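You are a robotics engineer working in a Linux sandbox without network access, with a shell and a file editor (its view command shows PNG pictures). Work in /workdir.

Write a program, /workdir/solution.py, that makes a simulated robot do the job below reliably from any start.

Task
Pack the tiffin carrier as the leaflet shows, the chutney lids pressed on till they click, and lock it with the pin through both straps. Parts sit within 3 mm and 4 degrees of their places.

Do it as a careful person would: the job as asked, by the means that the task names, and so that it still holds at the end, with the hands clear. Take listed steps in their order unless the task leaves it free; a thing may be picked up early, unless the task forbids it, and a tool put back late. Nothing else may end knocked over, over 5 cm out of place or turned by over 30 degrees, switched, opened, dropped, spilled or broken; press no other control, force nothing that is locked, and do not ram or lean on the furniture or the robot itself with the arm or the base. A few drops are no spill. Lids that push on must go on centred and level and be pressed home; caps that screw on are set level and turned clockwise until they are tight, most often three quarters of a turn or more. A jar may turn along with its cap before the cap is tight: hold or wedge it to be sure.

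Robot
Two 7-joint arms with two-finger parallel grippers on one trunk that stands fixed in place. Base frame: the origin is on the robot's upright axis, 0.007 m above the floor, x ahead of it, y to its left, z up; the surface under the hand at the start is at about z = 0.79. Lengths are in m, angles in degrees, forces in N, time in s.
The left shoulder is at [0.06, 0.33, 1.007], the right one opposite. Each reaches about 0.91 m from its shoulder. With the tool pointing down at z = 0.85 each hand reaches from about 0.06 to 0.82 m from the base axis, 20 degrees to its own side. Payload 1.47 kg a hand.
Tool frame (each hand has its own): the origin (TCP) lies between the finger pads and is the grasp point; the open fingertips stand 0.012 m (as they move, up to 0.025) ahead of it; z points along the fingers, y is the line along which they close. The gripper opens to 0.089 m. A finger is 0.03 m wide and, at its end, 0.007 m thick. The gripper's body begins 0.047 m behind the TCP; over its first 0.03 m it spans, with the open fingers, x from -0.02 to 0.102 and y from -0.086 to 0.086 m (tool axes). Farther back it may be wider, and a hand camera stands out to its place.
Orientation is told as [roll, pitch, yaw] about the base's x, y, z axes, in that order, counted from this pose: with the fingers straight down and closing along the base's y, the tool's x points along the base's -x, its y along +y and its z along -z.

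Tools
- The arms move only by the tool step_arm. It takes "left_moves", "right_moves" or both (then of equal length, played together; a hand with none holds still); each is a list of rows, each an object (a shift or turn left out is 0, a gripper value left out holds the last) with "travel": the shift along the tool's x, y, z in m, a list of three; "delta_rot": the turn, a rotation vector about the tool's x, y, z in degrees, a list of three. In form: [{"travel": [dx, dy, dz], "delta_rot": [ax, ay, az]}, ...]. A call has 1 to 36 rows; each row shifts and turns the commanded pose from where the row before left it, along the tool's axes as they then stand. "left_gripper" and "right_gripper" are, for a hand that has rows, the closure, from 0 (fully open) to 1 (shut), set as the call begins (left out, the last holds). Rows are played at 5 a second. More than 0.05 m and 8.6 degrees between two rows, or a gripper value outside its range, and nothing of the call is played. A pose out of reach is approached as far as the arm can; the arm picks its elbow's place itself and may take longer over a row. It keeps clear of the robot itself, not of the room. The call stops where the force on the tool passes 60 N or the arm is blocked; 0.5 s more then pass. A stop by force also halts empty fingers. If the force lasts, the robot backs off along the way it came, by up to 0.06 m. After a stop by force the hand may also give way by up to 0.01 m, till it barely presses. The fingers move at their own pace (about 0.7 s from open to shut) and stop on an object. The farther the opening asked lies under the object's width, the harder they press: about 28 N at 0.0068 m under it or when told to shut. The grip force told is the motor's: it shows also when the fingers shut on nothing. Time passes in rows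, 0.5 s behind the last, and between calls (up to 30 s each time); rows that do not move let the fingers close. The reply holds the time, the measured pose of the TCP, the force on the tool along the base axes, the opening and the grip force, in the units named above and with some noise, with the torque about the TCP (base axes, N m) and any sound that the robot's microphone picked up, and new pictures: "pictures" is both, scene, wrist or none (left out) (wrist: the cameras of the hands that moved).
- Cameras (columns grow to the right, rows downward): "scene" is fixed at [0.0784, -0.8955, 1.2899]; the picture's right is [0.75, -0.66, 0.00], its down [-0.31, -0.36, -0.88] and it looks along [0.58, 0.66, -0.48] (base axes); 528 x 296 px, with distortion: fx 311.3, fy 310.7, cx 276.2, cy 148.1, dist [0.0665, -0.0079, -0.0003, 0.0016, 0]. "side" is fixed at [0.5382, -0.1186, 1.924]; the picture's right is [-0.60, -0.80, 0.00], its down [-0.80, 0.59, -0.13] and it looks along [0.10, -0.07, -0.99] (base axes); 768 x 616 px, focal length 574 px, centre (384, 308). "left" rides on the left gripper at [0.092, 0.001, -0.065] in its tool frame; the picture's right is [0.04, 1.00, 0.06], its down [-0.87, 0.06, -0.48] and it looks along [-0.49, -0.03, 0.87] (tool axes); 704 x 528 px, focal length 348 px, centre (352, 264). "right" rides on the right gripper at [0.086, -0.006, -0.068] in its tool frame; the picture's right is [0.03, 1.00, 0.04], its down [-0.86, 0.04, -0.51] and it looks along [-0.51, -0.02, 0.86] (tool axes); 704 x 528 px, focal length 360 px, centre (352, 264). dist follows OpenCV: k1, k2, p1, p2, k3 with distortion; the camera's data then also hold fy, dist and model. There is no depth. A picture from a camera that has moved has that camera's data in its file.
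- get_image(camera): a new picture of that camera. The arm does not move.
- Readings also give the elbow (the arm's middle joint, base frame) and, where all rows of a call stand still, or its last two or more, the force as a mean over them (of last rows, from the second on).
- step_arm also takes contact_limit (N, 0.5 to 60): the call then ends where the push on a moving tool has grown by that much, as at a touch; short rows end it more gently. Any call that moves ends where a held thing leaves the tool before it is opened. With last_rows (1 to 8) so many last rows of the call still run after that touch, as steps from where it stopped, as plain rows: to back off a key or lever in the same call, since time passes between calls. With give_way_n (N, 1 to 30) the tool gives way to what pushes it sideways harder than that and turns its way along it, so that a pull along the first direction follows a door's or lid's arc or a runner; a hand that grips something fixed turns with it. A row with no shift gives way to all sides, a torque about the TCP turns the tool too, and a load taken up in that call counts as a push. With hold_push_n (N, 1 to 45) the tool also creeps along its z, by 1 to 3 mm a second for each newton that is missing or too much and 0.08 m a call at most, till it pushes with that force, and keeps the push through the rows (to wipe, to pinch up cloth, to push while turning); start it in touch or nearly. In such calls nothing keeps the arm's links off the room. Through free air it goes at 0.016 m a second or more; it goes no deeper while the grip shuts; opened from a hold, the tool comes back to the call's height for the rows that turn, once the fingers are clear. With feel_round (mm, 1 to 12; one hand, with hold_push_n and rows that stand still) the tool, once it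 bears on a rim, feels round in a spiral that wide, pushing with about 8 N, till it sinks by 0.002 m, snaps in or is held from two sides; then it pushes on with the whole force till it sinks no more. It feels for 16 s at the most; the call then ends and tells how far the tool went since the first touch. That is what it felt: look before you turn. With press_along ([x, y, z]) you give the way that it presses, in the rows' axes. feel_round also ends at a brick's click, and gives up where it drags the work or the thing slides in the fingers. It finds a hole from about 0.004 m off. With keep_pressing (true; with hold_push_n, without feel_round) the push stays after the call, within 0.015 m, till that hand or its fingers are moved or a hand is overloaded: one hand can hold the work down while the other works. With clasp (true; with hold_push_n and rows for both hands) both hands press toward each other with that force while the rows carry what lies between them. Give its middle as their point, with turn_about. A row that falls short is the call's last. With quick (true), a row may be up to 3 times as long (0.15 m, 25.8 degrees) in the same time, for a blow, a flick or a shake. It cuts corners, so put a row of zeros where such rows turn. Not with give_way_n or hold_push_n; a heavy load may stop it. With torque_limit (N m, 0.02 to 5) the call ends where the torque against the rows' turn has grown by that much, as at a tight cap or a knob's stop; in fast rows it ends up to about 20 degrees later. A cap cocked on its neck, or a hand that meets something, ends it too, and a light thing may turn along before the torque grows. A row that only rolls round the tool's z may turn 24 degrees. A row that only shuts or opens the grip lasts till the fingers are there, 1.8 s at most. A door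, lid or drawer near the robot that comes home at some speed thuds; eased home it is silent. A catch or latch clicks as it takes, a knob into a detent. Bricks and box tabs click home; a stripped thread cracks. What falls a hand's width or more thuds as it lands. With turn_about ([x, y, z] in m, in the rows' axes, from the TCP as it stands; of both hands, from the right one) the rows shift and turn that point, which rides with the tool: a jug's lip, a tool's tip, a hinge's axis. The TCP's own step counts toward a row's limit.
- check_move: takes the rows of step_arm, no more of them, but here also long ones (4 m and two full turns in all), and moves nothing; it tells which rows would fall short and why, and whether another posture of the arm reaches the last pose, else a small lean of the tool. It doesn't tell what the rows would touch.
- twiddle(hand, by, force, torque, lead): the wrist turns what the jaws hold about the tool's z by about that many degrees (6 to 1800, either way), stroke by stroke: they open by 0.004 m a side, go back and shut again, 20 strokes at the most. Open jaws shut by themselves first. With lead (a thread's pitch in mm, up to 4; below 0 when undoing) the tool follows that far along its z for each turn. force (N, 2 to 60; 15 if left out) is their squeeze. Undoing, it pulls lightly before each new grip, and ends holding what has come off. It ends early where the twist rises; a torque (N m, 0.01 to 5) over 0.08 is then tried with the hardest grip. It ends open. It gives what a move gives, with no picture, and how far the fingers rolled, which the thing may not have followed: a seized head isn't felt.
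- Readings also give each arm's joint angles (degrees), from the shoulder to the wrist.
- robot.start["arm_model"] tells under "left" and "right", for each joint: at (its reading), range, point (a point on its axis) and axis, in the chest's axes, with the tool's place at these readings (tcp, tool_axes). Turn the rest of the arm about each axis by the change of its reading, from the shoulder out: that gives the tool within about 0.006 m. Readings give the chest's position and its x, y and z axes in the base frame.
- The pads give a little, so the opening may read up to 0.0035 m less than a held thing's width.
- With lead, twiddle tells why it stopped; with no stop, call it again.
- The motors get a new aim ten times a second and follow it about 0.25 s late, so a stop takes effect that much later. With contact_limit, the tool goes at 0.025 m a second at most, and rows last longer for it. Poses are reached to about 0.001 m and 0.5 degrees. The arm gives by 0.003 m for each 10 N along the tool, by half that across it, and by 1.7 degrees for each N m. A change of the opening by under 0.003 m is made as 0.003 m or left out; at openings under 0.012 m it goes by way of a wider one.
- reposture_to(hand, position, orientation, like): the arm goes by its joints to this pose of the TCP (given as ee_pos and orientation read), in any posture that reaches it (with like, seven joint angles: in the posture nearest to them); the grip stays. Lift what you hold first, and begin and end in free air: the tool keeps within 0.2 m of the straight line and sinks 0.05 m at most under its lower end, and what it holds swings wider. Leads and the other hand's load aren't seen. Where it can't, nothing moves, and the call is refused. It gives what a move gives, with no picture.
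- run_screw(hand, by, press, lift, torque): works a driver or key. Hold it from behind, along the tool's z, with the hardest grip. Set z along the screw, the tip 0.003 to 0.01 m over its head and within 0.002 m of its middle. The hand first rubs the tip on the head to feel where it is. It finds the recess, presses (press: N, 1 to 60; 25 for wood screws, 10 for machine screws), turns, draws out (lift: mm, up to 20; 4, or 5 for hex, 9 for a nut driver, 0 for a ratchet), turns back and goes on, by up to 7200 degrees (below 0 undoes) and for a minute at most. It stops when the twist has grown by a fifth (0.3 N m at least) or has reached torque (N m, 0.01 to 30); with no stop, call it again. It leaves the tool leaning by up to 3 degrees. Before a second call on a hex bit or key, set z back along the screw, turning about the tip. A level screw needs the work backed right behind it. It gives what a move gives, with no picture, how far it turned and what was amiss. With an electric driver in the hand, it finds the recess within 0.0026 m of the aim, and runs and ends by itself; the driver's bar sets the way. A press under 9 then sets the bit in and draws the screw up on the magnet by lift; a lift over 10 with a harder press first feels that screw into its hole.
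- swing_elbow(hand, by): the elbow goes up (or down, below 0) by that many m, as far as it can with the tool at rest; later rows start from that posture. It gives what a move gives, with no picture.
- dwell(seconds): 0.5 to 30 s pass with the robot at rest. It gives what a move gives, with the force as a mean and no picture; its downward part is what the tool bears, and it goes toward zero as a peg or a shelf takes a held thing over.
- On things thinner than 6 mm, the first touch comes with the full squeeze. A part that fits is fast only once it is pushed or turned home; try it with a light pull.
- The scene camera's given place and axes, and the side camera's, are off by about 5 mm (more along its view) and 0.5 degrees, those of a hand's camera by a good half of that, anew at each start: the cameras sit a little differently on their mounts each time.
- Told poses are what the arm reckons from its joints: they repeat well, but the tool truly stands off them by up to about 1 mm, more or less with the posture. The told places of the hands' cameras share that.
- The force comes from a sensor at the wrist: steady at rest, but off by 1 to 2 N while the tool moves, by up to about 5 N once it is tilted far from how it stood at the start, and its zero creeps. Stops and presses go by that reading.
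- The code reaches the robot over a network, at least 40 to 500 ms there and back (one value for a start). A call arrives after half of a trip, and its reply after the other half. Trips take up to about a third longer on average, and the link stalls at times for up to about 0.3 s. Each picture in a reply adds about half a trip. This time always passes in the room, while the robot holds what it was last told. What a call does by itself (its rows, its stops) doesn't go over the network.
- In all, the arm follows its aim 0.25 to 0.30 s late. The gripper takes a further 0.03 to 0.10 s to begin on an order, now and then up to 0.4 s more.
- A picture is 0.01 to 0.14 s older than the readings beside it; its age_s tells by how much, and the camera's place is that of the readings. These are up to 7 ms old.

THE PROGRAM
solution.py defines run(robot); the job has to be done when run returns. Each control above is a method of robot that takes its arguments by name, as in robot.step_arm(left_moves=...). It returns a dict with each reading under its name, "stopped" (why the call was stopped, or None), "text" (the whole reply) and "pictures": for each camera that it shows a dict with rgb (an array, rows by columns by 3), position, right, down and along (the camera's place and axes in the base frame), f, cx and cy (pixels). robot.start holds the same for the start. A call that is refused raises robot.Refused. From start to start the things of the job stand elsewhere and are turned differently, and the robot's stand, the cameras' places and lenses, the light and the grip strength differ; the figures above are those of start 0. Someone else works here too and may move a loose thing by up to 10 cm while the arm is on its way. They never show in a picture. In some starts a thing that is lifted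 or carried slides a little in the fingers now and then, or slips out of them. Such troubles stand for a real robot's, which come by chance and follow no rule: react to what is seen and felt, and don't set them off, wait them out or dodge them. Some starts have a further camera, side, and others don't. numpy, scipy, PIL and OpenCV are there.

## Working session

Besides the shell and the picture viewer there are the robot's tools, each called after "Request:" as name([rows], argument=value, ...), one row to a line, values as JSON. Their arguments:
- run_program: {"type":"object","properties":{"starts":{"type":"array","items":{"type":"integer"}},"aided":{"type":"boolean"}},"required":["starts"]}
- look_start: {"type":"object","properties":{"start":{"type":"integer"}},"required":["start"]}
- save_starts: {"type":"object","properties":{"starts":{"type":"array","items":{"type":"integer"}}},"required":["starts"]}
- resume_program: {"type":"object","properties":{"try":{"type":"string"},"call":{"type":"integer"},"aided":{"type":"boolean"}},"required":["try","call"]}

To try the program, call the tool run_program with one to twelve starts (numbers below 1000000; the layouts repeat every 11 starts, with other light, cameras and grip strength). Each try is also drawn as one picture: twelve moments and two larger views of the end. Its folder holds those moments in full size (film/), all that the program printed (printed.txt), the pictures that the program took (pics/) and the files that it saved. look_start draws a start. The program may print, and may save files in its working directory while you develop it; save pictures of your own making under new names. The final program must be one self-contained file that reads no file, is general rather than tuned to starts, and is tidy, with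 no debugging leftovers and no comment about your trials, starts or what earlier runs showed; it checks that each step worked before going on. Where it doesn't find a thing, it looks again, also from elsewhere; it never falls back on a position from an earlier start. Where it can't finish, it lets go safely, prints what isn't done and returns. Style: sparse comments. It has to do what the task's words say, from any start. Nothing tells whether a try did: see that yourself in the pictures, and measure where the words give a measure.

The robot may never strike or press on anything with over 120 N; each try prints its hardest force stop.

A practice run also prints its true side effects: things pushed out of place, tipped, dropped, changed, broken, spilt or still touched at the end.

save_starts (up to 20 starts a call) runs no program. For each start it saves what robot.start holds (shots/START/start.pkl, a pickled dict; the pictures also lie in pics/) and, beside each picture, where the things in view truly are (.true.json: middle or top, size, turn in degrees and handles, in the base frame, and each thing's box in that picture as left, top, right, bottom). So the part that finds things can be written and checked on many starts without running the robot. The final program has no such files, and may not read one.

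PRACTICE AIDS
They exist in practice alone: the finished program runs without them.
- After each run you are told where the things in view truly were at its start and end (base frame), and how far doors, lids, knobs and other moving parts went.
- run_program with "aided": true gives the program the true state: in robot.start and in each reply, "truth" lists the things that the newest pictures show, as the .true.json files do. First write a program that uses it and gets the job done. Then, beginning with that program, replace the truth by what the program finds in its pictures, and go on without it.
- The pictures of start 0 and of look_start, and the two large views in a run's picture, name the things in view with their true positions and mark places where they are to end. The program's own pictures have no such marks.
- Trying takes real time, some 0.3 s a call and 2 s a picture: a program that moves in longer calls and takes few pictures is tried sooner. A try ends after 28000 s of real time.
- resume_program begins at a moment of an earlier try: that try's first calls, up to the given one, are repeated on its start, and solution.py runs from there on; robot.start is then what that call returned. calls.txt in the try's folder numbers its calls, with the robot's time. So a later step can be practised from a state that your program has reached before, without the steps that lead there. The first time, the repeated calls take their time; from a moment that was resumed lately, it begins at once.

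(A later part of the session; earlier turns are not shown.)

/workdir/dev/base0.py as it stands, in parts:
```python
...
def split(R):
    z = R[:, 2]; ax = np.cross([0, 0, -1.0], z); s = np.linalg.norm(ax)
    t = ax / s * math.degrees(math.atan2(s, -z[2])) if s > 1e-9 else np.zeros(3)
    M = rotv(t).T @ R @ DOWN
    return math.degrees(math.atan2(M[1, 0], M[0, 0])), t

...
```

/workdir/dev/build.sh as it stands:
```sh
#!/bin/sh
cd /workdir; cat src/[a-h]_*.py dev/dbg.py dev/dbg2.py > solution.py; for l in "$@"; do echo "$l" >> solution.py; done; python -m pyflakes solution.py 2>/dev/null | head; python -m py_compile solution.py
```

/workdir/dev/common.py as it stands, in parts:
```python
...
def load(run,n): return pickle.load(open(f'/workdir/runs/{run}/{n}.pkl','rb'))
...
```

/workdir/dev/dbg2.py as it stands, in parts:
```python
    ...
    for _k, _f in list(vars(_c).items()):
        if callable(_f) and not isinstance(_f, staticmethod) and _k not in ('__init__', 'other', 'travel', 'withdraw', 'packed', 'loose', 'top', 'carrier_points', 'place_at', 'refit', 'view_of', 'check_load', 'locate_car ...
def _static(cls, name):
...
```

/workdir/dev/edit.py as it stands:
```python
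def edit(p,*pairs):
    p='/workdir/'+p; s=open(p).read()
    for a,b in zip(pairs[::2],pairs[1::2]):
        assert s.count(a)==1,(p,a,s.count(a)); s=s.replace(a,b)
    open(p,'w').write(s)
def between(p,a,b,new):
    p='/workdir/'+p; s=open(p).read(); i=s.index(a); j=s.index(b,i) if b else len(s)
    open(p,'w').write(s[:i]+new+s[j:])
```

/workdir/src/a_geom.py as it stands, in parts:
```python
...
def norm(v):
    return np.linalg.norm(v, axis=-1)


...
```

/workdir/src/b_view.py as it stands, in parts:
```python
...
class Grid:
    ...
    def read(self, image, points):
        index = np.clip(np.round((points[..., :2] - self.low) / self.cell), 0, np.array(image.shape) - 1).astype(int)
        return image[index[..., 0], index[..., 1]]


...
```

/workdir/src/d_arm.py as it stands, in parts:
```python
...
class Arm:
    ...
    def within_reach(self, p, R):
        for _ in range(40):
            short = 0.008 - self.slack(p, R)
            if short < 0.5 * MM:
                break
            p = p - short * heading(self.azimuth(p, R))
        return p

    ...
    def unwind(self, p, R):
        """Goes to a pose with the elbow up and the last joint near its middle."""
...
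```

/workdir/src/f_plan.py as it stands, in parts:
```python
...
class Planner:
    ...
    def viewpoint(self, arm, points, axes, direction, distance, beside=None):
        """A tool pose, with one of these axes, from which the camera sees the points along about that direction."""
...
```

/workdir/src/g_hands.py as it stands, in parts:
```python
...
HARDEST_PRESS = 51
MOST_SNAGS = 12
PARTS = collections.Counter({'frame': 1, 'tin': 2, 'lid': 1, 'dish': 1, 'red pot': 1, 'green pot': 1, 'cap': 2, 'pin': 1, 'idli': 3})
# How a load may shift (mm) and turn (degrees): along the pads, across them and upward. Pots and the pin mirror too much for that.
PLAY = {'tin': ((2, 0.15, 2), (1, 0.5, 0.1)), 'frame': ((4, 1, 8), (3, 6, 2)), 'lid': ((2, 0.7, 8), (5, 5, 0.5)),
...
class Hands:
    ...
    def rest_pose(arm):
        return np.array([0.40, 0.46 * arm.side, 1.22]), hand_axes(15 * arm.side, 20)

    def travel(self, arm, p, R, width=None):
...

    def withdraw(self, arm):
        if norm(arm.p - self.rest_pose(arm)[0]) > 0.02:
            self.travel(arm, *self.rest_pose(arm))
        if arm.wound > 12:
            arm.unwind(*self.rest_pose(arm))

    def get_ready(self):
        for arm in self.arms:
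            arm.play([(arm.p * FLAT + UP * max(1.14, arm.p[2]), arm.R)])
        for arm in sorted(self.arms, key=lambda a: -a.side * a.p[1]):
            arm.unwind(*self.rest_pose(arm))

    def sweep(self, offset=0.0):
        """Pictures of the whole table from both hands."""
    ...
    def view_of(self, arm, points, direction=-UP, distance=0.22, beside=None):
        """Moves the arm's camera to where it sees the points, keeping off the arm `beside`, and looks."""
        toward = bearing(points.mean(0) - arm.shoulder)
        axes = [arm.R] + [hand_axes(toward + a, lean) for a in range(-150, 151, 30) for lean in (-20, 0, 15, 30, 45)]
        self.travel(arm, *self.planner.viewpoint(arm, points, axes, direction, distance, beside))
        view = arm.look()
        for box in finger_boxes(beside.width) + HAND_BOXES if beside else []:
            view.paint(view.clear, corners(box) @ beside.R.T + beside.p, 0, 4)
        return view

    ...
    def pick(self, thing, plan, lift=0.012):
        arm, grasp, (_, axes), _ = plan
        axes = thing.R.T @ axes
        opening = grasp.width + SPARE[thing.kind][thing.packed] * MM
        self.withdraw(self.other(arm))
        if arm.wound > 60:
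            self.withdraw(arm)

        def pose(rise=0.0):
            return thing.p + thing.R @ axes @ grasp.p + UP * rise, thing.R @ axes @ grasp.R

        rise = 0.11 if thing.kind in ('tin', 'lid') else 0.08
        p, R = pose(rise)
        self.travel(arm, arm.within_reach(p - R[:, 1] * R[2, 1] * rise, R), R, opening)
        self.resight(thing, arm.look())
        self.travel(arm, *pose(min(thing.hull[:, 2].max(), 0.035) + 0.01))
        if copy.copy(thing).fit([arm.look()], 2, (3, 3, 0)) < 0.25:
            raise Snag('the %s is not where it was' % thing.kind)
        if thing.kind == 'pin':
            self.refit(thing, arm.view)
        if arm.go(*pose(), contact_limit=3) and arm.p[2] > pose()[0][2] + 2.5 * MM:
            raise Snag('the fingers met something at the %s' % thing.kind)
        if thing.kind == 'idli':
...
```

```bash
cd /workdir && python dev/check.py 020 | sed 's/T[0-9]*! \[/ [/' ; grep -n -B24 -m1 "SNAG [a-z_]* the right arm" runs/020_start65/log.txt | cut -c1-420; tail -22 runs/020_start65/log.txt | cut -c1-300 | head -12
```

```text
020_55 tin 1.0 1.0 idli 0.5/1.2 1.3/0.3 1.9/1.0 pot 0.6/1.2 1.4/1.7 cap 10.0 10.0 lid 0.0 0° z108.7 pin 1.2 [-0.6  1.  -0.2]
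020_56 tin 1.0 0.0 idli 0.9/1.4 0.1/0.9 1.0/0.2 pot 1.2/1.2 1.3/1.3 cap 10.1 10.1 lid 1.0 0° z108.9 pin 0.9 [ 0.9 -0.  -0.1]
020_57 tin 1.4 1.4 idli 1.3/0.7 1.4/0.4 0.6/1.1 pot 0.1/1.4 0.9/1.0 cap 9.8 9.8 lid 1.0 -1° z109.3 pin 1.2 [0.7 1.  0.7]
020_58 tin 1.4 1.0 idli 1.2/0.2 1.7/0.3 2.9/1.4! pot 1.1/0.1 2.1/1.3 cap 10.0 10.0 lid 0.0 0° z108.9 pin 1.3 [-0.9 -1.   0.7]
020_59 tin 1.0 1.0 idli 0.9/1.7 1.6/0.6 1.2/0.6 pot 1.0/0.0 0.0/1.0 cap 10.1 10.1 lid 0.0 0° z108.8 pin 1.0 [ 0.  -1.  -0.8]
020_60 tin 1.0 1.0 idli 1.2/1.2 1.8/1.2 0.2/1.0 pot 1.0/1.2 0.7/0.3 cap 9.9 9.9 lid 1.0 0° z109.1 pin 0.7 [ 0.7 -0.   0.5]
020_61 tin 1.0 1.0 idli 1.5/1.1 0.9/0.1 1.3/0.8 pot 1.3/0.3 0.7/0.3 cap 10.1 10.1 lid 0.0 0° z108.9 pin 1.9 [ 1.9 -0.  -0.1]
020_62 tin 1.4 0.0 idli 0.8/0.9 1.7/0.3 2.0/0.7 pot 1.5/1.5 0.8/0.8 cap 9.4 9.4 lid 0.0 0° z108.2 pin 1.3 [ 1.3 -0.  -0.8]
020_63 tin 1.4 1.0 idli 0.8/2.2 1.4/0.7 0.4/1.2 pot 0.7/0.8 1.6/0.8 cap 10.6 10.6 lid 1.0 -1° z108.4 pin 0.2 [-0.1 -0.2  0.5]
020_64 tin 1.0 1.0 idli 0.3/0.8 1.3/0.3 2.1/1.5 pot 1.1/1.1 0.5/0.5 cap 10.1 10.1 lid 1.0 -1° z108.8 pin 1.0 [-1.  -0.1 -0.8]
020_65 tin 1.4 1.0 idli 1.6/1.0 1.0/1.8 1.8/0.8 pot 0.5/1.1 1.1/0.5 cap 10.6 11.5!
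020_66 tin 0.0 1.4 idli 0.5/0.5 1.3/1.3 1.0/1.0 pot 2.0/1.2 2.6/1.2! cap 10.0 10.0 lid 1.0 0° z108.7 pin 0.4 [ 0.4 -0.  -0.2]
539-  [300] t722 r n0 [0.5655 0.0007 0.789 ]  F [0.3 0.2 0.1] M [0.   0.06 0.01] w 61.6/0.1 q7 172,-54,-125,91,-49,61,60   
540-  [301] t724 r n3 [0.5653 0.0007 0.8337] err [-0.2  0.  -0.3] 0.1 F [0.3 0.2 0. ] M [-0.01  0.05  0.01] w 61.6/0.1 q7 171,-51,-122,90,-46,66,58   
541-< set_cap cap
542-> press_cap [301] cap
543-  [302] t726 r n9 [0.5262 0.0048 0.9089] err [-0.3 -0.6  0.2] 0.2 F [0.  0.4 0.2] M [-0.04  0.06 -0.02] w 61.6/0.1 q7 162,-23,-117,119,-64,42,83   
544-  [303] look v084 right
545-    down v084 [0.63, 0.63] play [ 0.  -0.7] top d [ 0.8 -0.7 -0.4] tilt 0.0/0 frame 0.95 d [-0.2  0.   0.4] yaw -89.4 -89.0 eye [  1. -13. 283.]
546-    fit cap any 1.00 moved [-0.3 -0.   0. ] [0. 0. 0.] TRUTH d [ 0.4 -0.2 -1.1] tilt 0.0/0 v084
547-  [304] t732 r n18 [0.5595 0.0013 0.8156] err [ 0.1  0.5 -0.6] 0.3 F [ 0.4  0.4 -0.2] M [-0.06  0.06  0.01] w 0.0/22.9 q7 171,-51,-123,92,-47,64,117   
548-  [305] t734 r n11 [0.5595 0.0011 0.8027] err [0.1 0.3 7.5] 0.1 F [0.5 0.5 0.8] M [-0.04  0.06  0.01] w 0.0/22.0 q7 172,-53,-124,92,-48,63,118 2.5 TOUCH 
549-  [306] t735 r n1 [0.5595 0.0013 0.8024] err [0.4 0.5 2.7] 0.2 F [ 0.4 -0.1  4.5] M [0.   0.07 0.01] w 0.0/21.9 q7 171,-52,-124,92,-49,62,118   
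550-  [307] t736 r n1 [0.5598 0.0018 0.8023] err [1.2 1.5 5.6] 0.6 F [0.9 0.3 8.2] M [-0.01  0.04  0.02] w 0.0/21.7 q7 171,-52,-124,92,-49,62,118   
551-  [308] t737 r n1 [0.5594 0.0015 0.8013] err [1.4 2.2 7.6] 0.6 F [ 0.1  0.3 11.6] M [-0.05  0.02  0.03] w 0.0/21.7 q7 171,-53,-124,92,-48,63,117   snap
552-  [309] t738 r n4 [0.559  0.0013 0.8018] err [-0.5  0.2 -0.9] 0.5 F [0.2 0.3 0. ] M [-0.02  0.03  0.01] w 0.0/22.6 q7 171,-53,-124,92,-48,63,117   
553-  [310] t740 r n2 [0.5595 0.001  0.8425] err [ 0.  -0.1 -0.2] 0.4 F [0.4 0.2 0.2] M [-0.02  0.06  0.01] w 0.0/22.3 q7 170,-50,-120,91,-46,67,116   
554-< press_cap True
555-> pack [310] cap [  0.  -26.5  65.3]
556-> in_place [310] cap  1.5000
557-  ODD {'right hand out of reach, approached as far as the arm can': 'row 7 (row 7: joint 1 at its end (1 is at the shoulder); short by 0.014 m and 3.0 degrees)'} [175.4, -56.6, -98.2, 70.8, -61.2, 97.4, 121.3]
558-  [311] t742 r n10 [0.5605 0.0272 0.9795] err [ -2.  -33.1   0.1] 8.8 F [0.1 0.7 0.5] M [-0.06  0.02  0.  ] w 0.0/22.2 q7 175,-57,-98,71,-61,97,121   
559-  SHORT t: 741.6 | left_ee_pos: [0.398, 0.4619, 1.2186] | left_orientation: [0.2, 20.0, -165.1] | left_wrist_force: [0.1, 0.0, 1.0] | left_moment: [-0.01, 0.06, -0.03] | left_gripper_width: 0.054 | left_grasp_force: 0.0 | left_joint angles: [-24.7, -32.5, 0.9, 111.3, 3.7, 81.5, -8.9] | left_elbow: [-0.0421, 0.2819, 1.282] |  [175.4, -56.6, -98.2, 70.8, -61.2, 97.4, 121.3]
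560-  ODD {'right hand out of reach, approached as far as the arm can': 'row 1 (row 1: joint 1 at its end (1 is at the shoulder); short by 0.016 m and 4.0 degrees)'} [175.3, -59.7, -93.9, 70.5, -65.8, 100.3, 122.9]
561-  [312] t743 r n4 [0.5604 0.0274 0.9793] err [ -2.1 -32.9  -0.1] 8.2 F [0.2 0.3 0.3] M [-0.03  0.04  0.  ] w 0.0/23.1 q7 175,-60,-94,70,-66,100,123   
562-  SHORT t: 742.6 | left_ee_pos: [0.398, 0.4618, 1.2187] | left_orientation: [0.2, 19.9, -165.1] | left_wrist_force: [0.1, -0.2, 0.7] | left_moment: [0.02, 0.05, -0.02] | left_gripper_width: 0.054 | left_grasp_force: 0.1 | left_joint angles: [-24.7, -32.5, 0.9, 111.3, 3.7, 81.5, -8.9] | left_elbow: [-0.0421, 0.2819, 1.282] |  [175.3, -59.7, -93.9, 70.5, -65.8, 100.3, 122.9]
563:< SNAG in_place the right arm does not reach
  SHORT t: 762.3 | left_ee_pos: [0.3963, 0.4638, 1.2184] | left_orientation: [0.2, 20.0, -165.1] | left_wrist_force: [-0.1, 0.0, 1.2] | left_moment: [-0.02, 0.05, -0.04] | left_gripper_width: 0.054 | left_grasp_force: 0.1 | left_joint angles: [-24.7, -32.6, 0.5, 111.3, 3.7, 81.6, -9.3] | left_elbow:
< SNAG free_hands the right arm does not reach
> free_hands [332]
  [333] t763 l n1 [0.3967 0.4634 1.2182] err [0.  0.1 0. ] 0.0 F [-0.1  0.1  1. ] M [-0.02  0.03 -0.04] w 54.0/0.0 q7 -25,-33,0,111,4,82,-9   
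  [334] t764 r n1 [ 0.5057 -0.0308  1.1847] err [0. 0. 0.] 0.0 F [0.1 0.4 0.4] M [-0.04  0.02  0.01] w 0.0/22.9 q7 176,-40,-92,53,-52,117,115   
  ODD {'right hand out of reach, approached as far as the arm can': 'row 1 (row 1: joint 1 at its end (1 is at the shoulder); short by 0.034 m and 0.0 degrees)'} [175.5, -39.7, -91.6, 53.5, -51.9, 117.4, 115.0]
  [335] t765 r n14 [ 0.5049 -0.0315  1.1859] err [104.9 428.5 -34.1] 45.8 F [0.3 0.4 0.2] M [-0.04  0.05  0.  ] w 0.0/22.9 q7 176,-40,-92,54,-52,117,115   
  SHORT t: 765.1 | left_ee_pos: [0.3963, 0.4639, 1.2184] | left_orientation: [0.2, 19.9, -165.1] | left_wrist_force: [-0.1, -0.2, 1.0] | left_moment: [0.01, 0.03, -0.02] | left_gripper_width: 0.054 | left_grasp_force: 0.0 | left_joint angles: [-24.7, -32.6, 0.5, 111.3, 3.7, 81.6, -9.3] | left_elbow:
  ODD {'right hand out of reach, approached as far as the arm can': 'row 1 (row 1: joint 1 at its end (1 is at the shoulder); short by 0.033 m and 0.0 degrees)'} [175.9, -39.7, -91.8, 52.9, -52.0, 117.7, 114.8]
  [336] t766 r n14 [ 0.5049 -0.0314  1.1872] err [104.9 428.6 -32.8] 45.8 F [0.3 0.3 0.1] M [-0.02  0.05  0.  ] w 0.0/22.7 q7 176,-40,-92,53,-52,118,115   
  SHORT t: 766.0 | left_ee_pos: [0.3963, 0.4638, 1.2184] | left_orientation: [0.2, 20.0, -165.1] | left_wrist_force: [-0.3, -0.3, 1.1] | left_moment: [0.02, 0.01, -0.02] | left_gripper_width: 0.054 | left_grasp_force: 0.0 | left_joint angles: [-24.7, -32.6, 0.5, 111.3, 3.7, 81.6, -9.3] | left_elbow:
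< SNAG free_hands the right arm does not reach
```

```bash
cd /workdir && sed -n 470,540p runs/020_start65/log.txt | grep -E "^  \[[0-9]+\] t[0-9]+ r n[0-9]{2}|UNWIND|^> (pick|fetch)" | sed -E 's/err.*q7/q/' | cut -c1-120; cat > /tmp/t15.py <<'EOF'
import re,glob,pickle,numpy as np
m=pickle.load(open(glob.glob('/workdir/shots/*/start.pkl')[0],'rb'))['arm_model']; print(m['right']['range'])
for d in sorted(glob.glob('/workdir/runs/0[12][7890]_*')):
    Q=np.array([[int(x) for x in q.split(',')] for q in re.findall(r'q7 ([-\d,]+)',open(d+'/log.txt').read()) if q.count(',')==6])
    if len(Q): print(d[-2:],*abs(Q).max(0)[[0,2]],end=' | ')
EOF
python /tmp/t15.py
```

```text
  [265] t658 r n10 [0.6152 0.0016 0.8641] q 55,46,-36,76,26,66,16   
  [270] t666 r n10 [0.6145 0.002  0.7892] q 54,51,-34,79,30,59,14 2.5 TOUCH 
  [275] t677 r n18 [0.6214 0.0013 0.8161] q 58,54,-42,75,37,65,71   
  [276] t679 r n11 [0.6217 0.0018 0.8028] q 58,54,-42,75,37,64,71 2.5 TOUCH 
> fetch [284] (cap)  0.0750
> pick [284] cap (right tilt0 ([ 0.4948 -0.4461  0.6906] )) 0.0120
  [285] t695 r n20 [ 0.4995 -0.4462  0.7942] q 102,-31,-116,129,-41,44,15   
  [292] t709 r n24 [ 0.5995 -0.0875  0.9449] q 160,-41,-117,86,-36,76,45   
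  [294] t713 r n10 [0.5668 0.0018 0.8621] q 172,-47,-123,89,-42,67,56   
  [299] t721 r n10 [0.5655 0.0006 0.7891] q 172,-54,-125,91,-49,61,60 2.5 TOUCH 
[[-175.0, 175.0], [-116.0, 118.0], [-175.0, 175.0], [-3.0, 181.0], [-175.0, 175.0], [-95.0, 178.0], [-175.0, 175.0]]
22 69 56 | 23 85 61 | 24 87 60 | 25 99 148 | 26 82 51 | 27 97 71 | 28 62 50 | 29 90 88 | 30 87 58 | 31 70 61 | 32 90 64 | 26 82 50 | 33 73 89 | 34 62 44 | 35 85 70 | 36 82 70 | 37 73 54 | 38 84 109 | 39 63 46 | 40 66 86 | 41 95 76 | 42 59 66 | 43 82 65 | 44 81 81 | 45 75 53 | 46 90 58 | 47 83 68 | 48 88 52 | 49 90 61 | 50 67 44 | 51 88 82 | 52 75 59 | 53 64 66 | 54 99 64 | 55 119 94 | 56 61 47 | 57 87 95 | 58 55 68 | 59 80 48 | 60 89 51 | 61 76 46 | 62 93 88 | 63 84 71 | 64 57 64 | 65 176 130 | 66 105 84 | 
```

```bash
cd /workdir && cat > /tmp/e.py <<'EOF'
exec(open('/workdir/dev/edit.py').read())
between('src/g_hands.py', "    def withdraw(self, arm):", "    def get_ready(self):", '''    def withdraw(self, arm):
        """Takes an arm to its rest pose; from high up it can go by its joints, should one of them be at its end."""
        p, R = self.rest_pose(arm)
        try:
            if norm(arm.p - p) > 0.02:
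                self.travel(arm, p, R)
        except Snag:
            if arm.p[2] < FREE_HEIGHT:
                raise
        if arm.wound > 12 or norm(arm.p - p) > 0.02:
            arm.unwind(p, R)

''')
edit('src/g_hands.py', "max(1.14, arm.p[2])", "max(FREE_HEIGHT, arm.p[2])",
"MOST_SNAGS = 12\n", "MOST_SNAGS = 12\nFREE_HEIGHT, MOST_WOUND = 1.14, 70\n",
"""        if arm.wound > 60:
            self.withdraw(arm)

""", "\n",
"""        self.travel(arm, arm.within_reach(p - R[:, 1] * R[2, 1] * rise, R), R, opening)
""", """        self.approach(arm, arm.within_reach(p - R[:, 1] * R[2, 1] * rise, R), R, opening)
""",
"""        self.travel(arm, *self.planner.viewpoint(arm, points, axes, direction, distance, beside))
""", """        self.approach(arm, *self.planner.viewpoint(arm, points, axes, direction, distance, beside))
""",
"""    def get_ready(self):""", '''    def approach(self, arm, p, R, width=None):
        """Takes an empty hand to a pose, anew from its rest pose if the shoulder winds up on the way."""
        self.travel(arm, p, R, width)
        if arm.wound > MOST_WOUND:
            self.withdraw(arm)
            self.travel(arm, p, R, width)

    def get_ready(self):''')
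edit('dev/dbg2.py', "'other', 'travel',", "'other', 'approach', 'travel',")
EOF
python /tmp/e.py; ls runs/020_start65/state*; cat > /tmp/t15.py <<'EOF'
import re,glob,pickle,numpy as np
# wound at looks (approx. azimuth from the tcp)
W=[]
for d in sorted(glob.glob('/workdir/runs/0[12][7890]_*')):
    w=[]
    for s,x,y,q in re.findall(r't\d+ ([lr]) n\d+ \[ ?([-\d.]+) +([-\d.]+) .*?q7 (-?\d+),[^\n]*\n[^\n]*look',open(d+'/log.txt').read()):
        sd=1 if s=='l' else -1; w.append(abs(int(q)+sd*np.degrees(np.arctan2(float(y)-.33*sd,float(x)-.06))))
    print(d[-2:],(np.array(w)>70).sum(),end=' | ')
EOF
python /tmp/t15.py; dev/build.sh "MOST_SNAGS = 4" "RESUME='/workdir/runs/020_start65/state284.pkl'" "MOST_WOUND=999" "STOP_AT=9"
```

```text
runs/020_start65/state164.pkl
runs/020_start65/state192.pkl
runs/020_start65/state217.pkl
runs/020_start65/state236.pkl
runs/020_start65/state255.pkl
runs/020_start65/state284.pkl
runs/020_start65/state72.pkl
runs/020_start65/state95.pkl
t0 0 | t4 0 | t6 0 | 22 0 | 23 0 | 24 0 | 25 1 | 26 0 | 27 0 | 28 0 | 29 2 | 30 0 | 31 0 | 32 0 | 26 0 | 33 2 | 34 0 | 35 0 | 36 0 | 37 0 | 38 0 | 39 0 | 40 2 | 41 0 | 42 0 | 43 0 | 44 2 | 45 0 | 46 0 | 47 0 | 48 0 | 49 0 | 50 0 | 51 1 | 52 0 | 53 0 | 54 0 | 55 5 | 56 0 | 57 2 | 58 0 | 59 0 | 60 0 | 61 0 | 62 1 | 63 0 | 64 0 | 65 5 | 66 3 | 
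```

Request:
resume_program(try="020_start65", call=284, aided=true)

```text
start 65: the program ran to its end; ended at 871 s after 95 calls; force stops 0; side effects: none; picture: runs/021_start65/film.png
truly, at the start (base frame, m): tiffin frame middle [0.734, -0.198, 0.753], turned -102.0 degrees; tiffin tin middle [0.578, -0.077, 0.716], turned 156.0 degrees; tiffin tin middle [0.571, -0.25, 0.716], turned -173.0 degrees; idli middle [0.716, 0.253, 0.706], turned -74.0 degrees; idli middle [0.656, 0.265, 0.706], turned -41.0 degrees; idli middle [0.64, 0.199, 0.706], turned -3.0 degrees; mint chutney pot middle [0.641, -0.371, 0.704], turned 148.0 degrees; tomato chutney pot middle [0.616, -0.472, 0.704], turned 158.0 degrees; tiffin lid middle [0.746, -0.004, 0.717], turned -60.0 degrees; locking pin middle [0.727, -0.406, 0.697], turned -73.0 degrees; chutney pot lid middle [0.514, -0.345, 0.697], turned 151.0 degrees; chutney pot lid middle [0.494, -0.445, 0.697], turned 150.0 degrees; steel idli dish middle [0.677, 0.226, 0.702], turned 179.0 degrees
truly, at the end (base frame, m): tiffin frame middle [0.59, 0.001, 0.753], turned -89.0 degrees; tiffin tin middle [0.589, 0.001, 0.767], turned 126.0 degrees; tiffin tin middle [0.589, 0.0, 0.721], turned -43.0 degrees; idli middle [0.573, -0.027, 0.711], turned -127.0 degrees; idli middle [0.573, 0.029, 0.711], turned -50.0 degrees; idli middle [0.62, 0.001, 0.711], turned 132.0 degrees; mint chutney pot middle [0.56, 0.0, 0.759], turned 129.0 degrees; tomato chutney pot middle [0.621, 0.001, 0.759], turned 149.0 degrees; tiffin lid middle [0.746, -0.004, 0.717], turned -60.0 degrees; locking pin middle [0.727, -0.406, 0.697], turned -73.0 degrees; chutney pot lid middle [0.621, 0.001, 0.771],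 turned 103.0 degrees; chutney pot lid middle [0.56, 0.0, 0.771], turned 151.0 degrees
Snag: the right arm does not reach
The carrier is packed and locked.
```

```bash
cd /workdir && grep -A9 -m1 "^> free_hands" runs/021_start65/log.txt | cut -c1-150 | grep -v SHORT; dev/build.sh "MOST_SNAGS = 8"
```

```text
> free_hands [30]
  [31] t746 l n1 [0.3987 0.4607 1.2183] err [-0.1  0.   0. ] 0.0 F [-0.1 -0.2  1. ] M [ 0.01  0.04 -0.02] w 54.0/0.1 q7 -25,-32,1,111,4,82,-9   
  [32] t748 r n1 [0.5593 0.0277 0.9787] err [ 0.6 -0.7 -0.1] 0.1 F [0.3 0.3 0.4] M [-0.01  0.05  0.  ] w 0.0/23.0 q7 175,-61,-92,71,-68,102,124   
  ODD {'right hand out of reach, approached as far as the arm can': 'row 4 (row 4: joint 1 at its end (1 is at the shoulder); short by 0.005 m and 0.0
  [33] t750 r n19 [ 0.5138 -0.0112  1.1347] err [113.8 448.8 -85.3] 44.1 F [0.3 0.1 0.2] M [0.   0.05 0.  ] w 0.0/22.4 q7 175,-45,-90,60,-56,114,118  
  ODD {'right hand out of reach, approached as far as the arm can': 'row 1 (row 1: joint 1 at its end (1 is at the shoulder); short by 0.02 m and 0.0 
  [34] t752 r n16 [ 0.5128 -0.0149  1.1445] err [112.8 445.1 -75.5] 44.8 F [0.1 0.2 0.5] M [0.   0.02 0.  ] w 0.0/22.5 q7 175,-44,-89,59,-56,115,118  
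  [35] UNWIND right 175
```

Request:
run_program(starts=[67,68,69,70,71,72,73,74,75,76,77,78], aided=true)

```text
start 67: the program ran to its end; ended at 974 s after 397 calls; force stops 0; side effects: none; picture: runs/022_start67/film.png
truly, at the start (base frame, m): tiffin frame middle [0.718, -0.253, 0.763], turned -99.0 degrees; tiffin tin middle [0.583, -0.081, 0.73], turned -175.0 degrees; tiffin tin middle [0.576, -0.277, 0.73], turned -156.0 degrees; idli middle [0.753, 0.147, 0.721], turned 19.0 degrees; idli middle [0.676, 0.145, 0.721], turned -106.0 degrees; idli middle [0.704, 0.089, 0.721], turned 9.0 degrees; mint chutney pot middle [0.56, -0.548, 0.72], turned 138.0 degrees; tomato chutney pot middle [0.583, -0.438, 0.72], turned 146.0 degrees; tiffin lid middle [0.762, -0.034, 0.731], turned -87.0 degrees; locking pin middle [0.673, -0.476, 0.713], turned -105.0 degrees; chutney pot lid middle [0.526, -0.411, 0.713], turned 167.0 degrees; chutney pot lid middle [0.494, -0.481, 0.713], turned 163.0 degrees; steel idli dish middle [0.717, 0.129, 0.717], turned -178.0 degrees
truly, at the end (base frame, m): tiffin frame middle [0.611, 0.002, 0.763], turned -90.0 degrees; tiffin tin middle [0.611, 0.002, 0.775], turned -133.0 degrees; tiffin tin middle [0.611, 0.001, 0.735], turned -56.0 degrees; idli middle [0.597, -0.023, 0.726], turned -107.0 degrees; idli middle [0.597, 0.026, 0.726], turned -136.0 degrees; idli middle [0.638, 0.001, 0.726], turned 108.0 degrees; mint chutney pot middle [0.584, 0.002, 0.768], turned -162.0 degrees; tomato chutney pot middle [0.638, 0.001, 0.768], turned 175.0 degrees; tiffin lid middle [0.612, 0.002, 0.816], turned -90.0 degrees; locking pin middle [0.611, -0.007, 0.803], turned -91.0 degrees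; chutney pot lid middle [0.638, 0.001, 0.778], turned 127.0 degrees; chutney pot lid middle [0.584, 0.002, 0.778], turned 163.0 degrees
Snag: the frame is not where it was
The carrier is packed and locked.

start 68: the program ran to its end; ended at 989 s after 394 calls; force stops 0; side effects: none; picture: runs/022_start68/film.png
truly, at the start (base frame, m): tiffin frame middle [0.733, 0.103, 0.753], turned -94.0 degrees; tiffin tin middle [0.679, 0.257, 0.719], turned -177.0 degrees; tiffin tin middle [0.591, 0.018, 0.719], turned -178.0 degrees; idli middle [0.59, 0.466, 0.71], turned 164.0 degrees; idli middle [0.522, 0.495, 0.71], turned 107.0 degrees; idli middle [0.542, 0.437, 0.71], turned 75.0 degrees; mint chutney pot middle [0.721, -0.067, 0.709], turned -162.0 degrees; tomato chutney pot middle [0.704, -0.192, 0.709], turned -152.0 degrees; tiffin lid middle [0.55, 0.173, 0.72], turned -38.0 degrees; locking pin middle [0.811, -0.101, 0.702], turned -96.0 degrees; chutney pot lid middle [0.637, -0.116, 0.702], turned 174.0 degrees; chutney pot lid middle [0.634, -0.214, 0.702], turned -148.0 degrees; steel idli dish middle [0.564, 0.47, 0.706], turned 177.0 degrees; washing-up liquid middle [0.451, 0.629, 0.803], turned -46.0 degrees
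truly, at the end (base frame, m): tiffin frame middle [0.601, 0.0, 0.752], turned -89.0 degrees; tiffin tin middle [0.6, 0.001, 0.724], turned 94.0 degrees; tiffin tin middle [0.601, 0.0, 0.764], turned -146.0 degrees; idli middle [0.586, 0.024, 0.715], turned -61.0 degrees; idli middle [0.588, -0.024, 0.715], turned -162.0 degrees; idli middle [0.63, 0.001, 0.715], turned -169.0 degrees; mint chutney pot middle [0.573, 0.001, 0.758], turned 0.0 degrees; tomato chutney pot middle [0.628, 0.001, 0.758], turned -171.0 degrees; tiffin lid middle [0.601, 0.0, 0.807], turned -89.0 degrees; locking pin middle [0.601, -0.008, 0.794], turned -89.0 degrees; chutney pot lid middle [0.628, 0.001, 0.768], turned 14.0 degrees; chutney pot lid middle [0.573, 0.001, 0.768], turned -147.0 degrees
Snag: the tin is not where it was
The carrier is packed and locked.

start 69: the program ran to its end; ended at 986 s after 468 calls; force stops 0; side effects: none; picture: runs/022_start69/film.png
truly, at the start (base frame, m): tiffin frame middle [0.71, -0.216, 0.847], turned -95.0 degrees; tiffin tin middle [0.563, -0.045, 0.807], turned 160.0 degrees; tiffin tin middle [0.75, -0.053, 0.807], turned 155.0 degrees; idli middle [0.686, 0.21, 0.797], turned 124.0 degrees; idli middle [0.625, 0.262, 0.797], turned -81.0 degrees; idli middle [0.622, 0.19, 0.797], turned 80.0 degrees; mint chutney pot middle [0.595, -0.439, 0.795], turned 145.0 degrees; tomato chutney pot middle [0.551, -0.563, 0.795], turned -160.0 degrees; tiffin lid middle [0.516, -0.23, 0.808], turned -67.0 degrees; locking pin middle [0.708, -0.471, 0.787], turned -145.0 degrees; chutney pot lid middle [0.484, -0.359, 0.787], turned -161.0 degrees; chutney pot lid middle [0.463, -0.476, 0.787], turned 139.0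 degrees
truly, at the end (base frame, m): tiffin frame middle [0.591, 0.0, 0.847], turned -88.0 degrees; tiffin tin middle [0.592, 0.0, 0.861], turned 159.0 degrees; tiffin tin middle [0.592, 0.0, 0.813], turned 167.0 degrees; idli middle [0.575, 0.028, 0.802], turned -160.0 degrees; idli middle [0.625, 0.001, 0.802], turned 166.0 degrees; idli middle [0.576, -0.03, 0.802], turned -88.0 degrees; mint chutney pot middle [0.56, 0.0, 0.853], turned -156.0 degrees; tomato chutney pot middle [0.624, 0.001, 0.853], turned -158.0 degrees; tiffin lid middle [0.516, -0.23, 0.808], turned -67.0 degrees; locking pin middle [0.708, -0.471, 0.787], turned -145.0 degrees; chutney pot lid middle [0.535, -0.303, 0.793], turned -121.0 degrees; chutney pot lid middle [0.624, 0.001, 0.865], turned 141.0 degrees
Snag: the frame slipped in the fingers
Snag: the cap slipped in the fingers
Snag: no cap is to be seen
Snag: no cap is to be seen
Snag: no cap is to be seen
Snag: no cap is to be seen
Snag: no cap is to be seen
Snag: the cap is not where it was
Not done: the lid of the green pot, the check of the pots, the lid, the pin

start 70: the program ran to its end; ended at 785 s after 367 calls; force stops 0; side effects: none; picture: runs/022_start70/film.png
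truly, at the start (base frame, m): tiffin frame middle [0.753, -0.176, 0.769], turned -128.0 degrees; tiffin tin middle [0.592, -0.011, 0.733], turned 169.0 degrees; tiffin tin middle [0.575, -0.238, 0.733], turned -175.0 degrees; idli middle [0.773, 0.207, 0.723], turned 17.0 degrees; idli middle [0.684, 0.241, 0.723], turned 97.0 degrees; idli middle [0.705, 0.183, 0.723], turned -104.0 degrees; mint chutney pot middle [0.61, -0.404, 0.722], turned 178.0 degrees; tomato chutney pot middle [0.627, -0.473, 0.722], turned 167.0 degrees; tiffin lid middle [0.76, 0.014, 0.734], turned -72.0 degrees; locking pin middle [0.725, -0.43, 0.714], turned -58.0 degrees; chutney pot lid middle [0.477, -0.396, 0.714], turned 169.0 degrees; chutney pot lid middle [0.527, -0.483, 0.714], turned 166.0 degrees; cream cleaner middle [0.485, -0.674, 0.813], turned 62.0 degrees; steel idli dish middle [0.723, 0.214, 0.719], turned -166.0 degrees
truly, at the end (base frame, m): tiffin frame middle [0.592, 0.0, 0.769], turned -90.0 degrees; tiffin tin middle [0.591, 0.0, 0.782], turned 101.0 degrees; tiffin tin middle [0.592, 0.001, 0.738], turned -114.0 degrees; idli middle [0.576, -0.026, 0.728], turned -98.0 degrees; idli middle [0.575, 0.027, 0.728], turned 83.0 degrees; idli middle [0.622, 0.0, 0.728], turned -23.0 degrees; mint chutney pot middle [0.562, 0.0, 0.775], turned 169.0 degrees; tomato chutney pot middle [0.621, 0.0, 0.775], turned -133.0 degrees; tiffin lid middle [0.592, 0.0, 0.828], turned -90.0 degrees; locking pin middle [0.592, -0.01, 0.813], turned -90.0 degrees; chutney pot lid middle [0.621, 0.0, 0.786], turned -131.0 degrees; chutney pot lid middle [0.562, 0.0, 0.786], turned 166.0 degrees
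The carrier is packed and locked.

start 71: the program ran to its end; ended at 806 s after 364 calls; force stops 0; side effects: none; picture: runs/022_start71/film.png
truly, at the start (base frame, m): tiffin frame middle [0.741, -0.159, 0.762], turned -117.0 degrees; tiffin tin middle [0.612, 0.008, 0.729], turned 159.0 degrees; tiffin tin middle [0.604, -0.183, 0.729], turned -160.0 degrees; idli middle [0.756, 0.255, 0.72], turned 164.0 degrees; idli middle [0.69, 0.275, 0.72], turned 163.0 degrees; idli middle [0.683, 0.215, 0.72], turned 13.0 degrees; mint chutney pot middle [0.663, -0.266, 0.718], turned -179.0 degrees; tomato chutney pot middle [0.637, -0.416, 0.718], turned 178.0 degrees; tiffin lid middle [0.82, 0.052, 0.729], turned -102.0 degrees; locking pin middle [0.789, -0.339, 0.711], turned -124.0 degrees; chutney pot lid middle [0.609, -0.311, 0.711], turned 144.0 degrees; chutney pot lid middle [0.552, -0.423, 0.711], turned 157.0 degrees; steel idli dish middle [0.711, 0.241, 0.716], turned -179.0 degrees
truly, at the end (base frame, m): tiffin frame middle [0.61, 0.001, 0.762], turned -90.0 degrees; tiffin tin middle [0.61, 0.0, 0.774], turned 99.0 degrees; tiffin tin middle [0.61, 0.0, 0.733], turned -19.0 degrees; idli middle [0.596, -0.024, 0.724], turned 30.0 degrees; idli middle [0.595, 0.024, 0.724], turned 169.0 degrees; idli middle [0.637, -0.001, 0.724], turned 137.0 degrees; mint chutney pot middle [0.583, 0.0, 0.767], turned 141.0 degrees; tomato chutney pot middle [0.637, 0.0, 0.767], turned 168.0 degrees; tiffin lid middle [0.61, 0.0, 0.816], turned -90.0 degrees; locking pin middle [0.611, -0.009, 0.803], turned -90.0 degrees; chutney pot lid middle [0.637, 0.0, 0.777], turned 143.0 degrees; chutney pot lid middle [0.583, 0.0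, 0.777], turned 161.0 degrees
The carrier is packed and locked.

start 72: the program ran to its end; ended at 1308 s after 482 calls; force stops 0; side effects: none; picture: runs/022_start72/film.png
truly, at the start (base frame, m): tiffin frame middle [0.755, -0.191, 0.753], turned -112.0 degrees; tiffin tin middle [0.596, 0.001, 0.72], turned 178.0 degrees; tiffin tin middle [0.57, -0.218, 0.72], turned -179.0 degrees; idli middle [0.693, 0.196, 0.711], turned 54.0 degrees; idli middle [0.643, 0.234, 0.711], turned 10.0 degrees; idli middle [0.612, 0.185, 0.711], turned 51.0 degrees; mint chutney pot middle [0.592, -0.477, 0.71], turned 156.0 degrees; tomato chutney pot middle [0.609, -0.349, 0.71], turned -174.0 degrees; tiffin lid middle [0.758, 0.026, 0.721], turned -88.0 degrees; locking pin middle [0.746, -0.346, 0.703], turned -117.0 degrees; chutney pot lid middle [0.504, -0.377, 0.703], turned 165.0 degrees; chutney pot lid middle [0.5, -0.483, 0.703], turned 150.0 degrees
truly, at the end (base frame, m): tiffin frame middle [0.592, 0.0, 0.753], turned -89.0 degrees; tiffin tin middle [0.593, -0.002, 0.765], turned -158.0 degrees; tiffin tin middle [0.592, -0.001, 0.725], turned -171.0 degrees; idli middle [0.578, 0.024, 0.716], turned 174.0 degrees; idli middle [0.579, -0.024, 0.716], turned -35.0 degrees; idli middle [0.62, -0.002, 0.716], turned -156.0 degrees; mint chutney pot middle [0.565, -0.001, 0.758], turned 156.0 degrees; tomato chutney pot middle [0.614, -0.022, 0.758], turned -164.0 degrees; tiffin lid middle [0.758, 0.026, 0.721], turned -88.0 degrees; locking pin middle [0.746, -0.346, 0.703], turned -117.0 degrees; chutney pot lid middle [0.617, -0.026, 0.783], turned -125.0 degrees; chutney pot lid middle [0.5, -0.483, 0.703], turned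 150.0 degrees
Snag: the tin slipped in the fingers
Snag: the cap of the red pot does not click
Snag: the fingers met something at the cap
Snag: the fingers met something at the cap
Snag: the cap is not where it was
Snag: the cap is not where it was
Snag: the cap is not where it was
Snag: the cap is not where it was
Not done: the lid of the red pot, the lid of the green pot, the check of the pots, the lid, the pin

start 73: the program ran to its end; ended at 1027 s after 420 calls; force stops 0; side effects: none; picture: runs/022_start73/film.png
truly, at the start (base frame, m): tiffin frame middle [0.767, -0.07, 0.815], turned -79.0 degrees; tiffin tin middle [0.74, 0.128, 0.78], turned -171.0 degrees; tiffin tin middle [0.604, -0.125, 0.78], turned -162.0 degrees; idli middle [0.683, 0.372, 0.771], turned 49.0 degrees; idli middle [0.64, 0.415, 0.771], turned -89.0 degrees; idli middle [0.62, 0.35, 0.771], turned 86.0 degrees; mint chutney pot middle [0.647, -0.303, 0.769], turned 175.0 degrees; tomato chutney pot middle [0.636, -0.237, 0.769], turned -175.0 degrees; tiffin lid middle [0.559, 0.03, 0.781], turned -95.0 degrees; locking pin middle [0.728, -0.267, 0.762], turned -62.0 degrees; chutney pot lid middle [0.536, -0.251, 0.762], turned -169.0 degrees; chutney pot lid middle [0.646, -0.368, 0.762], turned 149.0 degrees; steel idli dish middle [0.645, 0.368, 0.767], turned 163.0 degrees
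truly, at the end (base frame, m): tiffin frame middle [0.57, 0.021, 0.815], turned -90.0 degrees; tiffin tin middle [0.57, 0.02, 0.828], turned 169.0 degrees; tiffin tin middle [0.57, 0.021, 0.785], turned -171.0 degrees; idli middle [0.556, 0.046, 0.776], turned 174.0 degrees; idli middle [0.556, -0.004, 0.776], turned 56.0 degrees; idli middle [0.6, 0.021, 0.776], turned -138.0 degrees; mint chutney pot middle [0.543, 0.022, 0.821], turned 115.0 degrees; tomato chutney pot middle [0.6, 0.02, 0.821], turned -125.0 degrees; tiffin lid middle [0.571, 0.02, 0.872], turned -90.0 degrees; locking pin middle [0.571, 0.013, 0.858], turned -90.0 degrees; chutney pot lid middle [0.6, 0.02, 0.831], turned -169.0 degrees; chutney pot lid middle [0.543, 0.022, 0.831], turned 149.0 degrees
The carrier is packed and locked.

start 74: the program ran to its end; ended at 960 s after 393 calls; force stops 0; side effects: none; picture: runs/022_start74/film.png
truly, at the start (base frame, m): tiffin frame middle [0.778, -0.013, 0.864], turned -102.0 degrees; tiffin tin middle [0.574, 0.04, 0.823], turned 174.0 degrees; tiffin tin middle [0.593, -0.124, 0.823], turned -160.0 degrees; idli middle [0.617, 0.377, 0.812], turned 39.0 degrees; idli middle [0.556, 0.449, 0.812], turned -40.0 degrees; idli middle [0.541, 0.373, 0.812], turned 152.0 degrees; mint chutney pot middle [0.649, -0.372, 0.811], turned -175.0 degrees; tomato chutney pot middle [0.659, -0.26, 0.811], turned -178.0 degrees; tiffin lid middle [0.736, 0.177, 0.824], turned -56.0 degrees; locking pin middle [0.775, -0.273, 0.802], turned -126.0 degrees; chutney pot lid middle [0.542, -0.258, 0.803], turned 164.0 degrees; chutney pot lid middle [0.554, -0.4, 0.803], turned -163.0 degrees; steel idli dish middle [0.565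, 0.401, 0.808], turned 177.0 degrees
truly, at the end (base frame, m): tiffin frame middle [0.549, 0.04, 0.864], turned -90.0 degrees; tiffin tin middle [0.549, 0.041, 0.878], turned 156.0 degrees; tiffin tin middle [0.549, 0.041, 0.829], turned -169.0 degrees; idli middle [0.533, 0.069, 0.818], turned 179.0 degrees; idli middle [0.584, 0.04, 0.818], turned -140.0 degrees; idli middle [0.533, 0.011, 0.818], turned -13.0 degrees; mint chutney pot middle [0.516, 0.041, 0.87], turned -175.0 degrees; tomato chutney pot middle [0.581, 0.041, 0.87], turned 152.0 degrees; tiffin lid middle [0.549, 0.04, 0.929], turned -89.0 degrees; locking pin middle [0.549, 0.029, 0.914], turned -89.0 degrees; chutney pot lid middle [0.581, 0.041, 0.883], turned 165.0 degrees; chutney pot lid middle [0.516, 0.041, 0.883], turned -163.0 degrees
The carrier is packed and locked.

start 75: the program ran to its end; ended at 863 s after 381 calls; force stops 0; side effects: none; picture: runs/022_start75/film.png
truly, at the start (base frame, m): tiffin frame middle [0.751, -0.21, 0.774], turned -88.0 degrees; tiffin tin middle [0.573, -0.045, 0.738], turned 165.0 degrees; tiffin tin middle [0.555, -0.228, 0.738], turned 153.0 degrees; idli middle [0.795, 0.188, 0.728], turned -155.0 degrees; idli middle [0.735, 0.226, 0.728], turned 47.0 degrees; idli middle [0.737, 0.135, 0.728], turned -96.0 degrees; mint chutney pot middle [0.576, -0.515, 0.727], turned 178.0 degrees; tomato chutney pot middle [0.493, -0.339, 0.727], turned 149.0 degrees; tiffin lid middle [0.774, -0.037, 0.739], turned -84.0 degrees; locking pin middle [0.713, -0.412, 0.719], turned -101.0 degrees; chutney pot lid middle [0.593, -0.394, 0.72], turned -149.0 degrees; chutney pot lid middle [0.495, -0.47, 0.72], turned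 129.0 degrees; steel tumbler middle [0.588, 0.165, 0.761], turned -79.0 degrees; steel idli dish middle [0.75, 0.176, 0.724], turned 170.0 degrees
truly, at the end (base frame, m): tiffin frame middle [0.58, -0.059, 0.774], turned -90.0 degrees; tiffin tin middle [0.58, -0.059, 0.787], turned 174.0 degrees; tiffin tin middle [0.581, -0.059, 0.743], turned -156.0 degrees; idli middle [0.566, -0.086, 0.733], turned 90.0 degrees; idli middle [0.565, -0.033, 0.733], turned 72.0 degrees; idli middle [0.611, -0.059, 0.733], turned 15.0 degrees; mint chutney pot middle [0.552, -0.059, 0.78], turned -172.0 degrees; tomato chutney pot middle [0.609, -0.059, 0.78], turned 139.0 degrees; tiffin lid middle [0.58, -0.059, 0.833], turned -90.0 degrees; locking pin middle [0.581, -0.069, 0.818], turned -90.0 degrees; chutney pot lid middle [0.609, -0.059, 0.791], turned -149.0 degrees; chutney pot lid middle [0.552, -0.059, 0.791], turned 129.0 degrees
The carrier is packed and locked.

start 76: the program ran to its end; ended at 963 s after 386 calls; force stops 0; side effects: none; picture: runs/022_start76/film.png
truly, at the start (base frame, m): tiffin frame middle [0.734, -0.197, 0.753], turned -102.0 degrees; tiffin tin middle [0.578, -0.077, 0.716], turned 156.0 degrees; tiffin tin middle [0.571, -0.25, 0.716], turned -173.0 degrees; idli middle [0.716, 0.253, 0.706], turned -74.0 degrees; idli middle [0.656, 0.265, 0.706], turned -41.0 degrees; idli middle [0.64, 0.199, 0.706], turned -3.0 degrees; mint chutney pot middle [0.641, -0.371, 0.704], turned 148.0 degrees; tomato chutney pot middle [0.616, -0.472, 0.704], turned 158.0 degrees; tiffin lid middle [0.746, -0.004, 0.717], turned -60.0 degrees; locking pin middle [0.727, -0.406, 0.697], turned -73.0 degrees;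 chutney pot lid middle [0.514, -0.345, 0.697], turned 151.0 degrees; chutney pot lid middle [0.494, -0.445, 0.697], turned 150.0 degrees; steel idli dish middle [0.677, 0.226, 0.702], turned 179.0 degrees
truly, at the end (base frame, m): tiffin frame middle [0.591, 0.001, 0.753], turned -90.0 degrees; tiffin tin middle [0.592, 0.001, 0.767], turned 126.0 degrees; tiffin tin middle [0.591, 0.001, 0.721], turned -43.0 degrees; idli middle [0.575, -0.026, 0.711], turned 129.0 degrees; idli middle [0.575, 0.029, 0.711], turned -50.0 degrees; idli middle [0.624, 0.001, 0.711], turned 137.0 degrees; mint chutney pot middle [0.561, 0.002, 0.759], turned 148.0 degrees; tomato chutney pot middle [0.621, 0.001, 0.759], turned 109.0 degrees; tiffin lid middle [0.591, 0.0, 0.814], turned -90.0 degrees; locking pin middle [0.591, -0.009, 0.799], turned -89.0 degrees; chutney pot lid middle [0.621, 0.001, 0.771], turned 108.0 degrees; chutney pot lid middle [0.561, 0.002, 0.771], turned 150.0 degrees
The carrier is packed and locked.

start 77: the program ran to its end; ended at 961 s after 452 calls; force stops 0; side effects: none; picture: runs/022_start77/film.png
truly, at the start (base frame, m): tiffin frame middle [0.745, -0.217, 0.861], turned -119.0 degrees; tiffin tin middle [0.858, -0.017, 0.819], turned 169.0 degrees; tiffin tin middle [0.539, -0.267, 0.819], turned 173.0 degrees; idli middle [0.719, 0.178, 0.807], turned -27.0 degrees; idli middle [0.656, 0.229, 0.807], turned 150.0 degrees; idli middle [0.652, 0.135, 0.807], turned -97.0 degrees; mint chutney pot middle [0.585, -0.477, 0.805], turned 160.0 degrees; tomato chutney pot middle [0.541, -0.573, 0.805], turned -157.0 degrees; tiffin lid middle [0.568, -0.071, 0.82], turned -87.0 degrees; locking pin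 middle [0.699, -0.501, 0.797], turned -118.0 degrees; chutney pot lid middle [0.469, -0.426, 0.797], turned 149.0 degrees; chutney pot lid middle [0.433, -0.568, 0.797], turned 149.0 degrees; washing-up liquid middle [0.604, -0.716, 0.911], turned 122.0 degrees
truly, at the end (base frame, m): tiffin frame middle [0.587, -0.001, 0.861], turned -90.0 degrees; tiffin tin middle [0.588, -0.001, 0.825], turned 165.0 degrees; tiffin tin middle [0.587, -0.002, 0.877], turned -166.0 degrees; idli middle [0.569, 0.029, 0.813], turned 101.0 degrees; idli middle [0.623, -0.001, 0.813], turned 25.0 degrees; idli middle [0.569, -0.034, 0.813], turned -96.0 degrees; mint chutney pot middle [0.553, -0.002, 0.868], turned 161.0 degrees; tomato chutney pot middle [0.621, -0.002, 0.868], turned -137.0 degrees; tiffin lid middle [0.587, -0.002, 0.931], turned -90.0 degrees; locking pin middle [0.587, -0.011, 0.914], turned -90.0 degrees; chutney pot lid middle [0.621, -0.002, 0.881], turned 141.0 degrees; chutney pot lid middle [0.553, -0.002, 0.881], turned 140.0 degrees
Snag: the frame is not where it was
Snag: the cap slipped in the fingers
The carrier is packed and locked.

start 78: the program ran to its end; ended at 941 s after 423 calls; force stops 0; side effects: none; picture: runs/022_start78/film.png
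truly, at the start (base frame, m): tiffin frame middle [0.718, -0.253, 0.763], turned -99.0 degrees; tiffin tin middle [0.583, -0.081, 0.73], turned -175.0 degrees; tiffin tin middle [0.576, -0.277, 0.73], turned -156.0 degrees; idli middle [0.753, 0.147, 0.721], turned 19.0 degrees; idli middle [0.676, 0.145, 0.721], turned -106.0 degrees; idli middle [0.704, 0.089, 0.721], turned 9.0 degrees; mint chutney pot middle [0.56, -0.548, 0.72], turned 138.0 degrees; tomato chutney pot middle [0.583, -0.438, 0.72], turned 146.0 degrees; tiffin lid middle [0.762, -0.034, 0.731], turned -87.0 degrees; locking pin middle [0.673, -0.476, 0.713], turned -105.0 degrees; chutney pot lid middle [0.526, -0.411, 0.713], turned 167.0 degrees; chutney pot lid middle [0.494, -0.481, 0.713], turned 163.0 degrees
truly, at the end (base frame, m): tiffin frame middle [0.621, 0.0, 0.763], turned -88.0 degrees; tiffin tin middle [0.62, 0.0, 0.775], turned -163.0 degrees; tiffin tin middle [0.62, 0.0, 0.735], turned -53.0 degrees; idli middle [0.607, -0.025, 0.726], turned -102.0 degrees; idli middle [0.605, 0.023, 0.726], turned -131.0 degrees; idli middle [0.649, 0.0, 0.726], turned 115.0 degrees; mint chutney pot middle [0.594, 0.0, 0.768], turned 179.0 degrees; tomato chutney pot middle [0.647, 0.0, 0.768], turned 157.0 degrees; tiffin lid middle [0.621, 0.0, 0.816], turned -89.0 degrees; locking pin middle [0.622, -0.008, 0.803], turned -89.0 degrees; chutney pot lid middle [0.647, 0.0, 0.778], turned 98.0 degrees; chutney pot lid middle [0.594, 0.0, 0.778], turned 165.0 degrees
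Snag: no cap is to be seen
The carrier is packed and locked.
```

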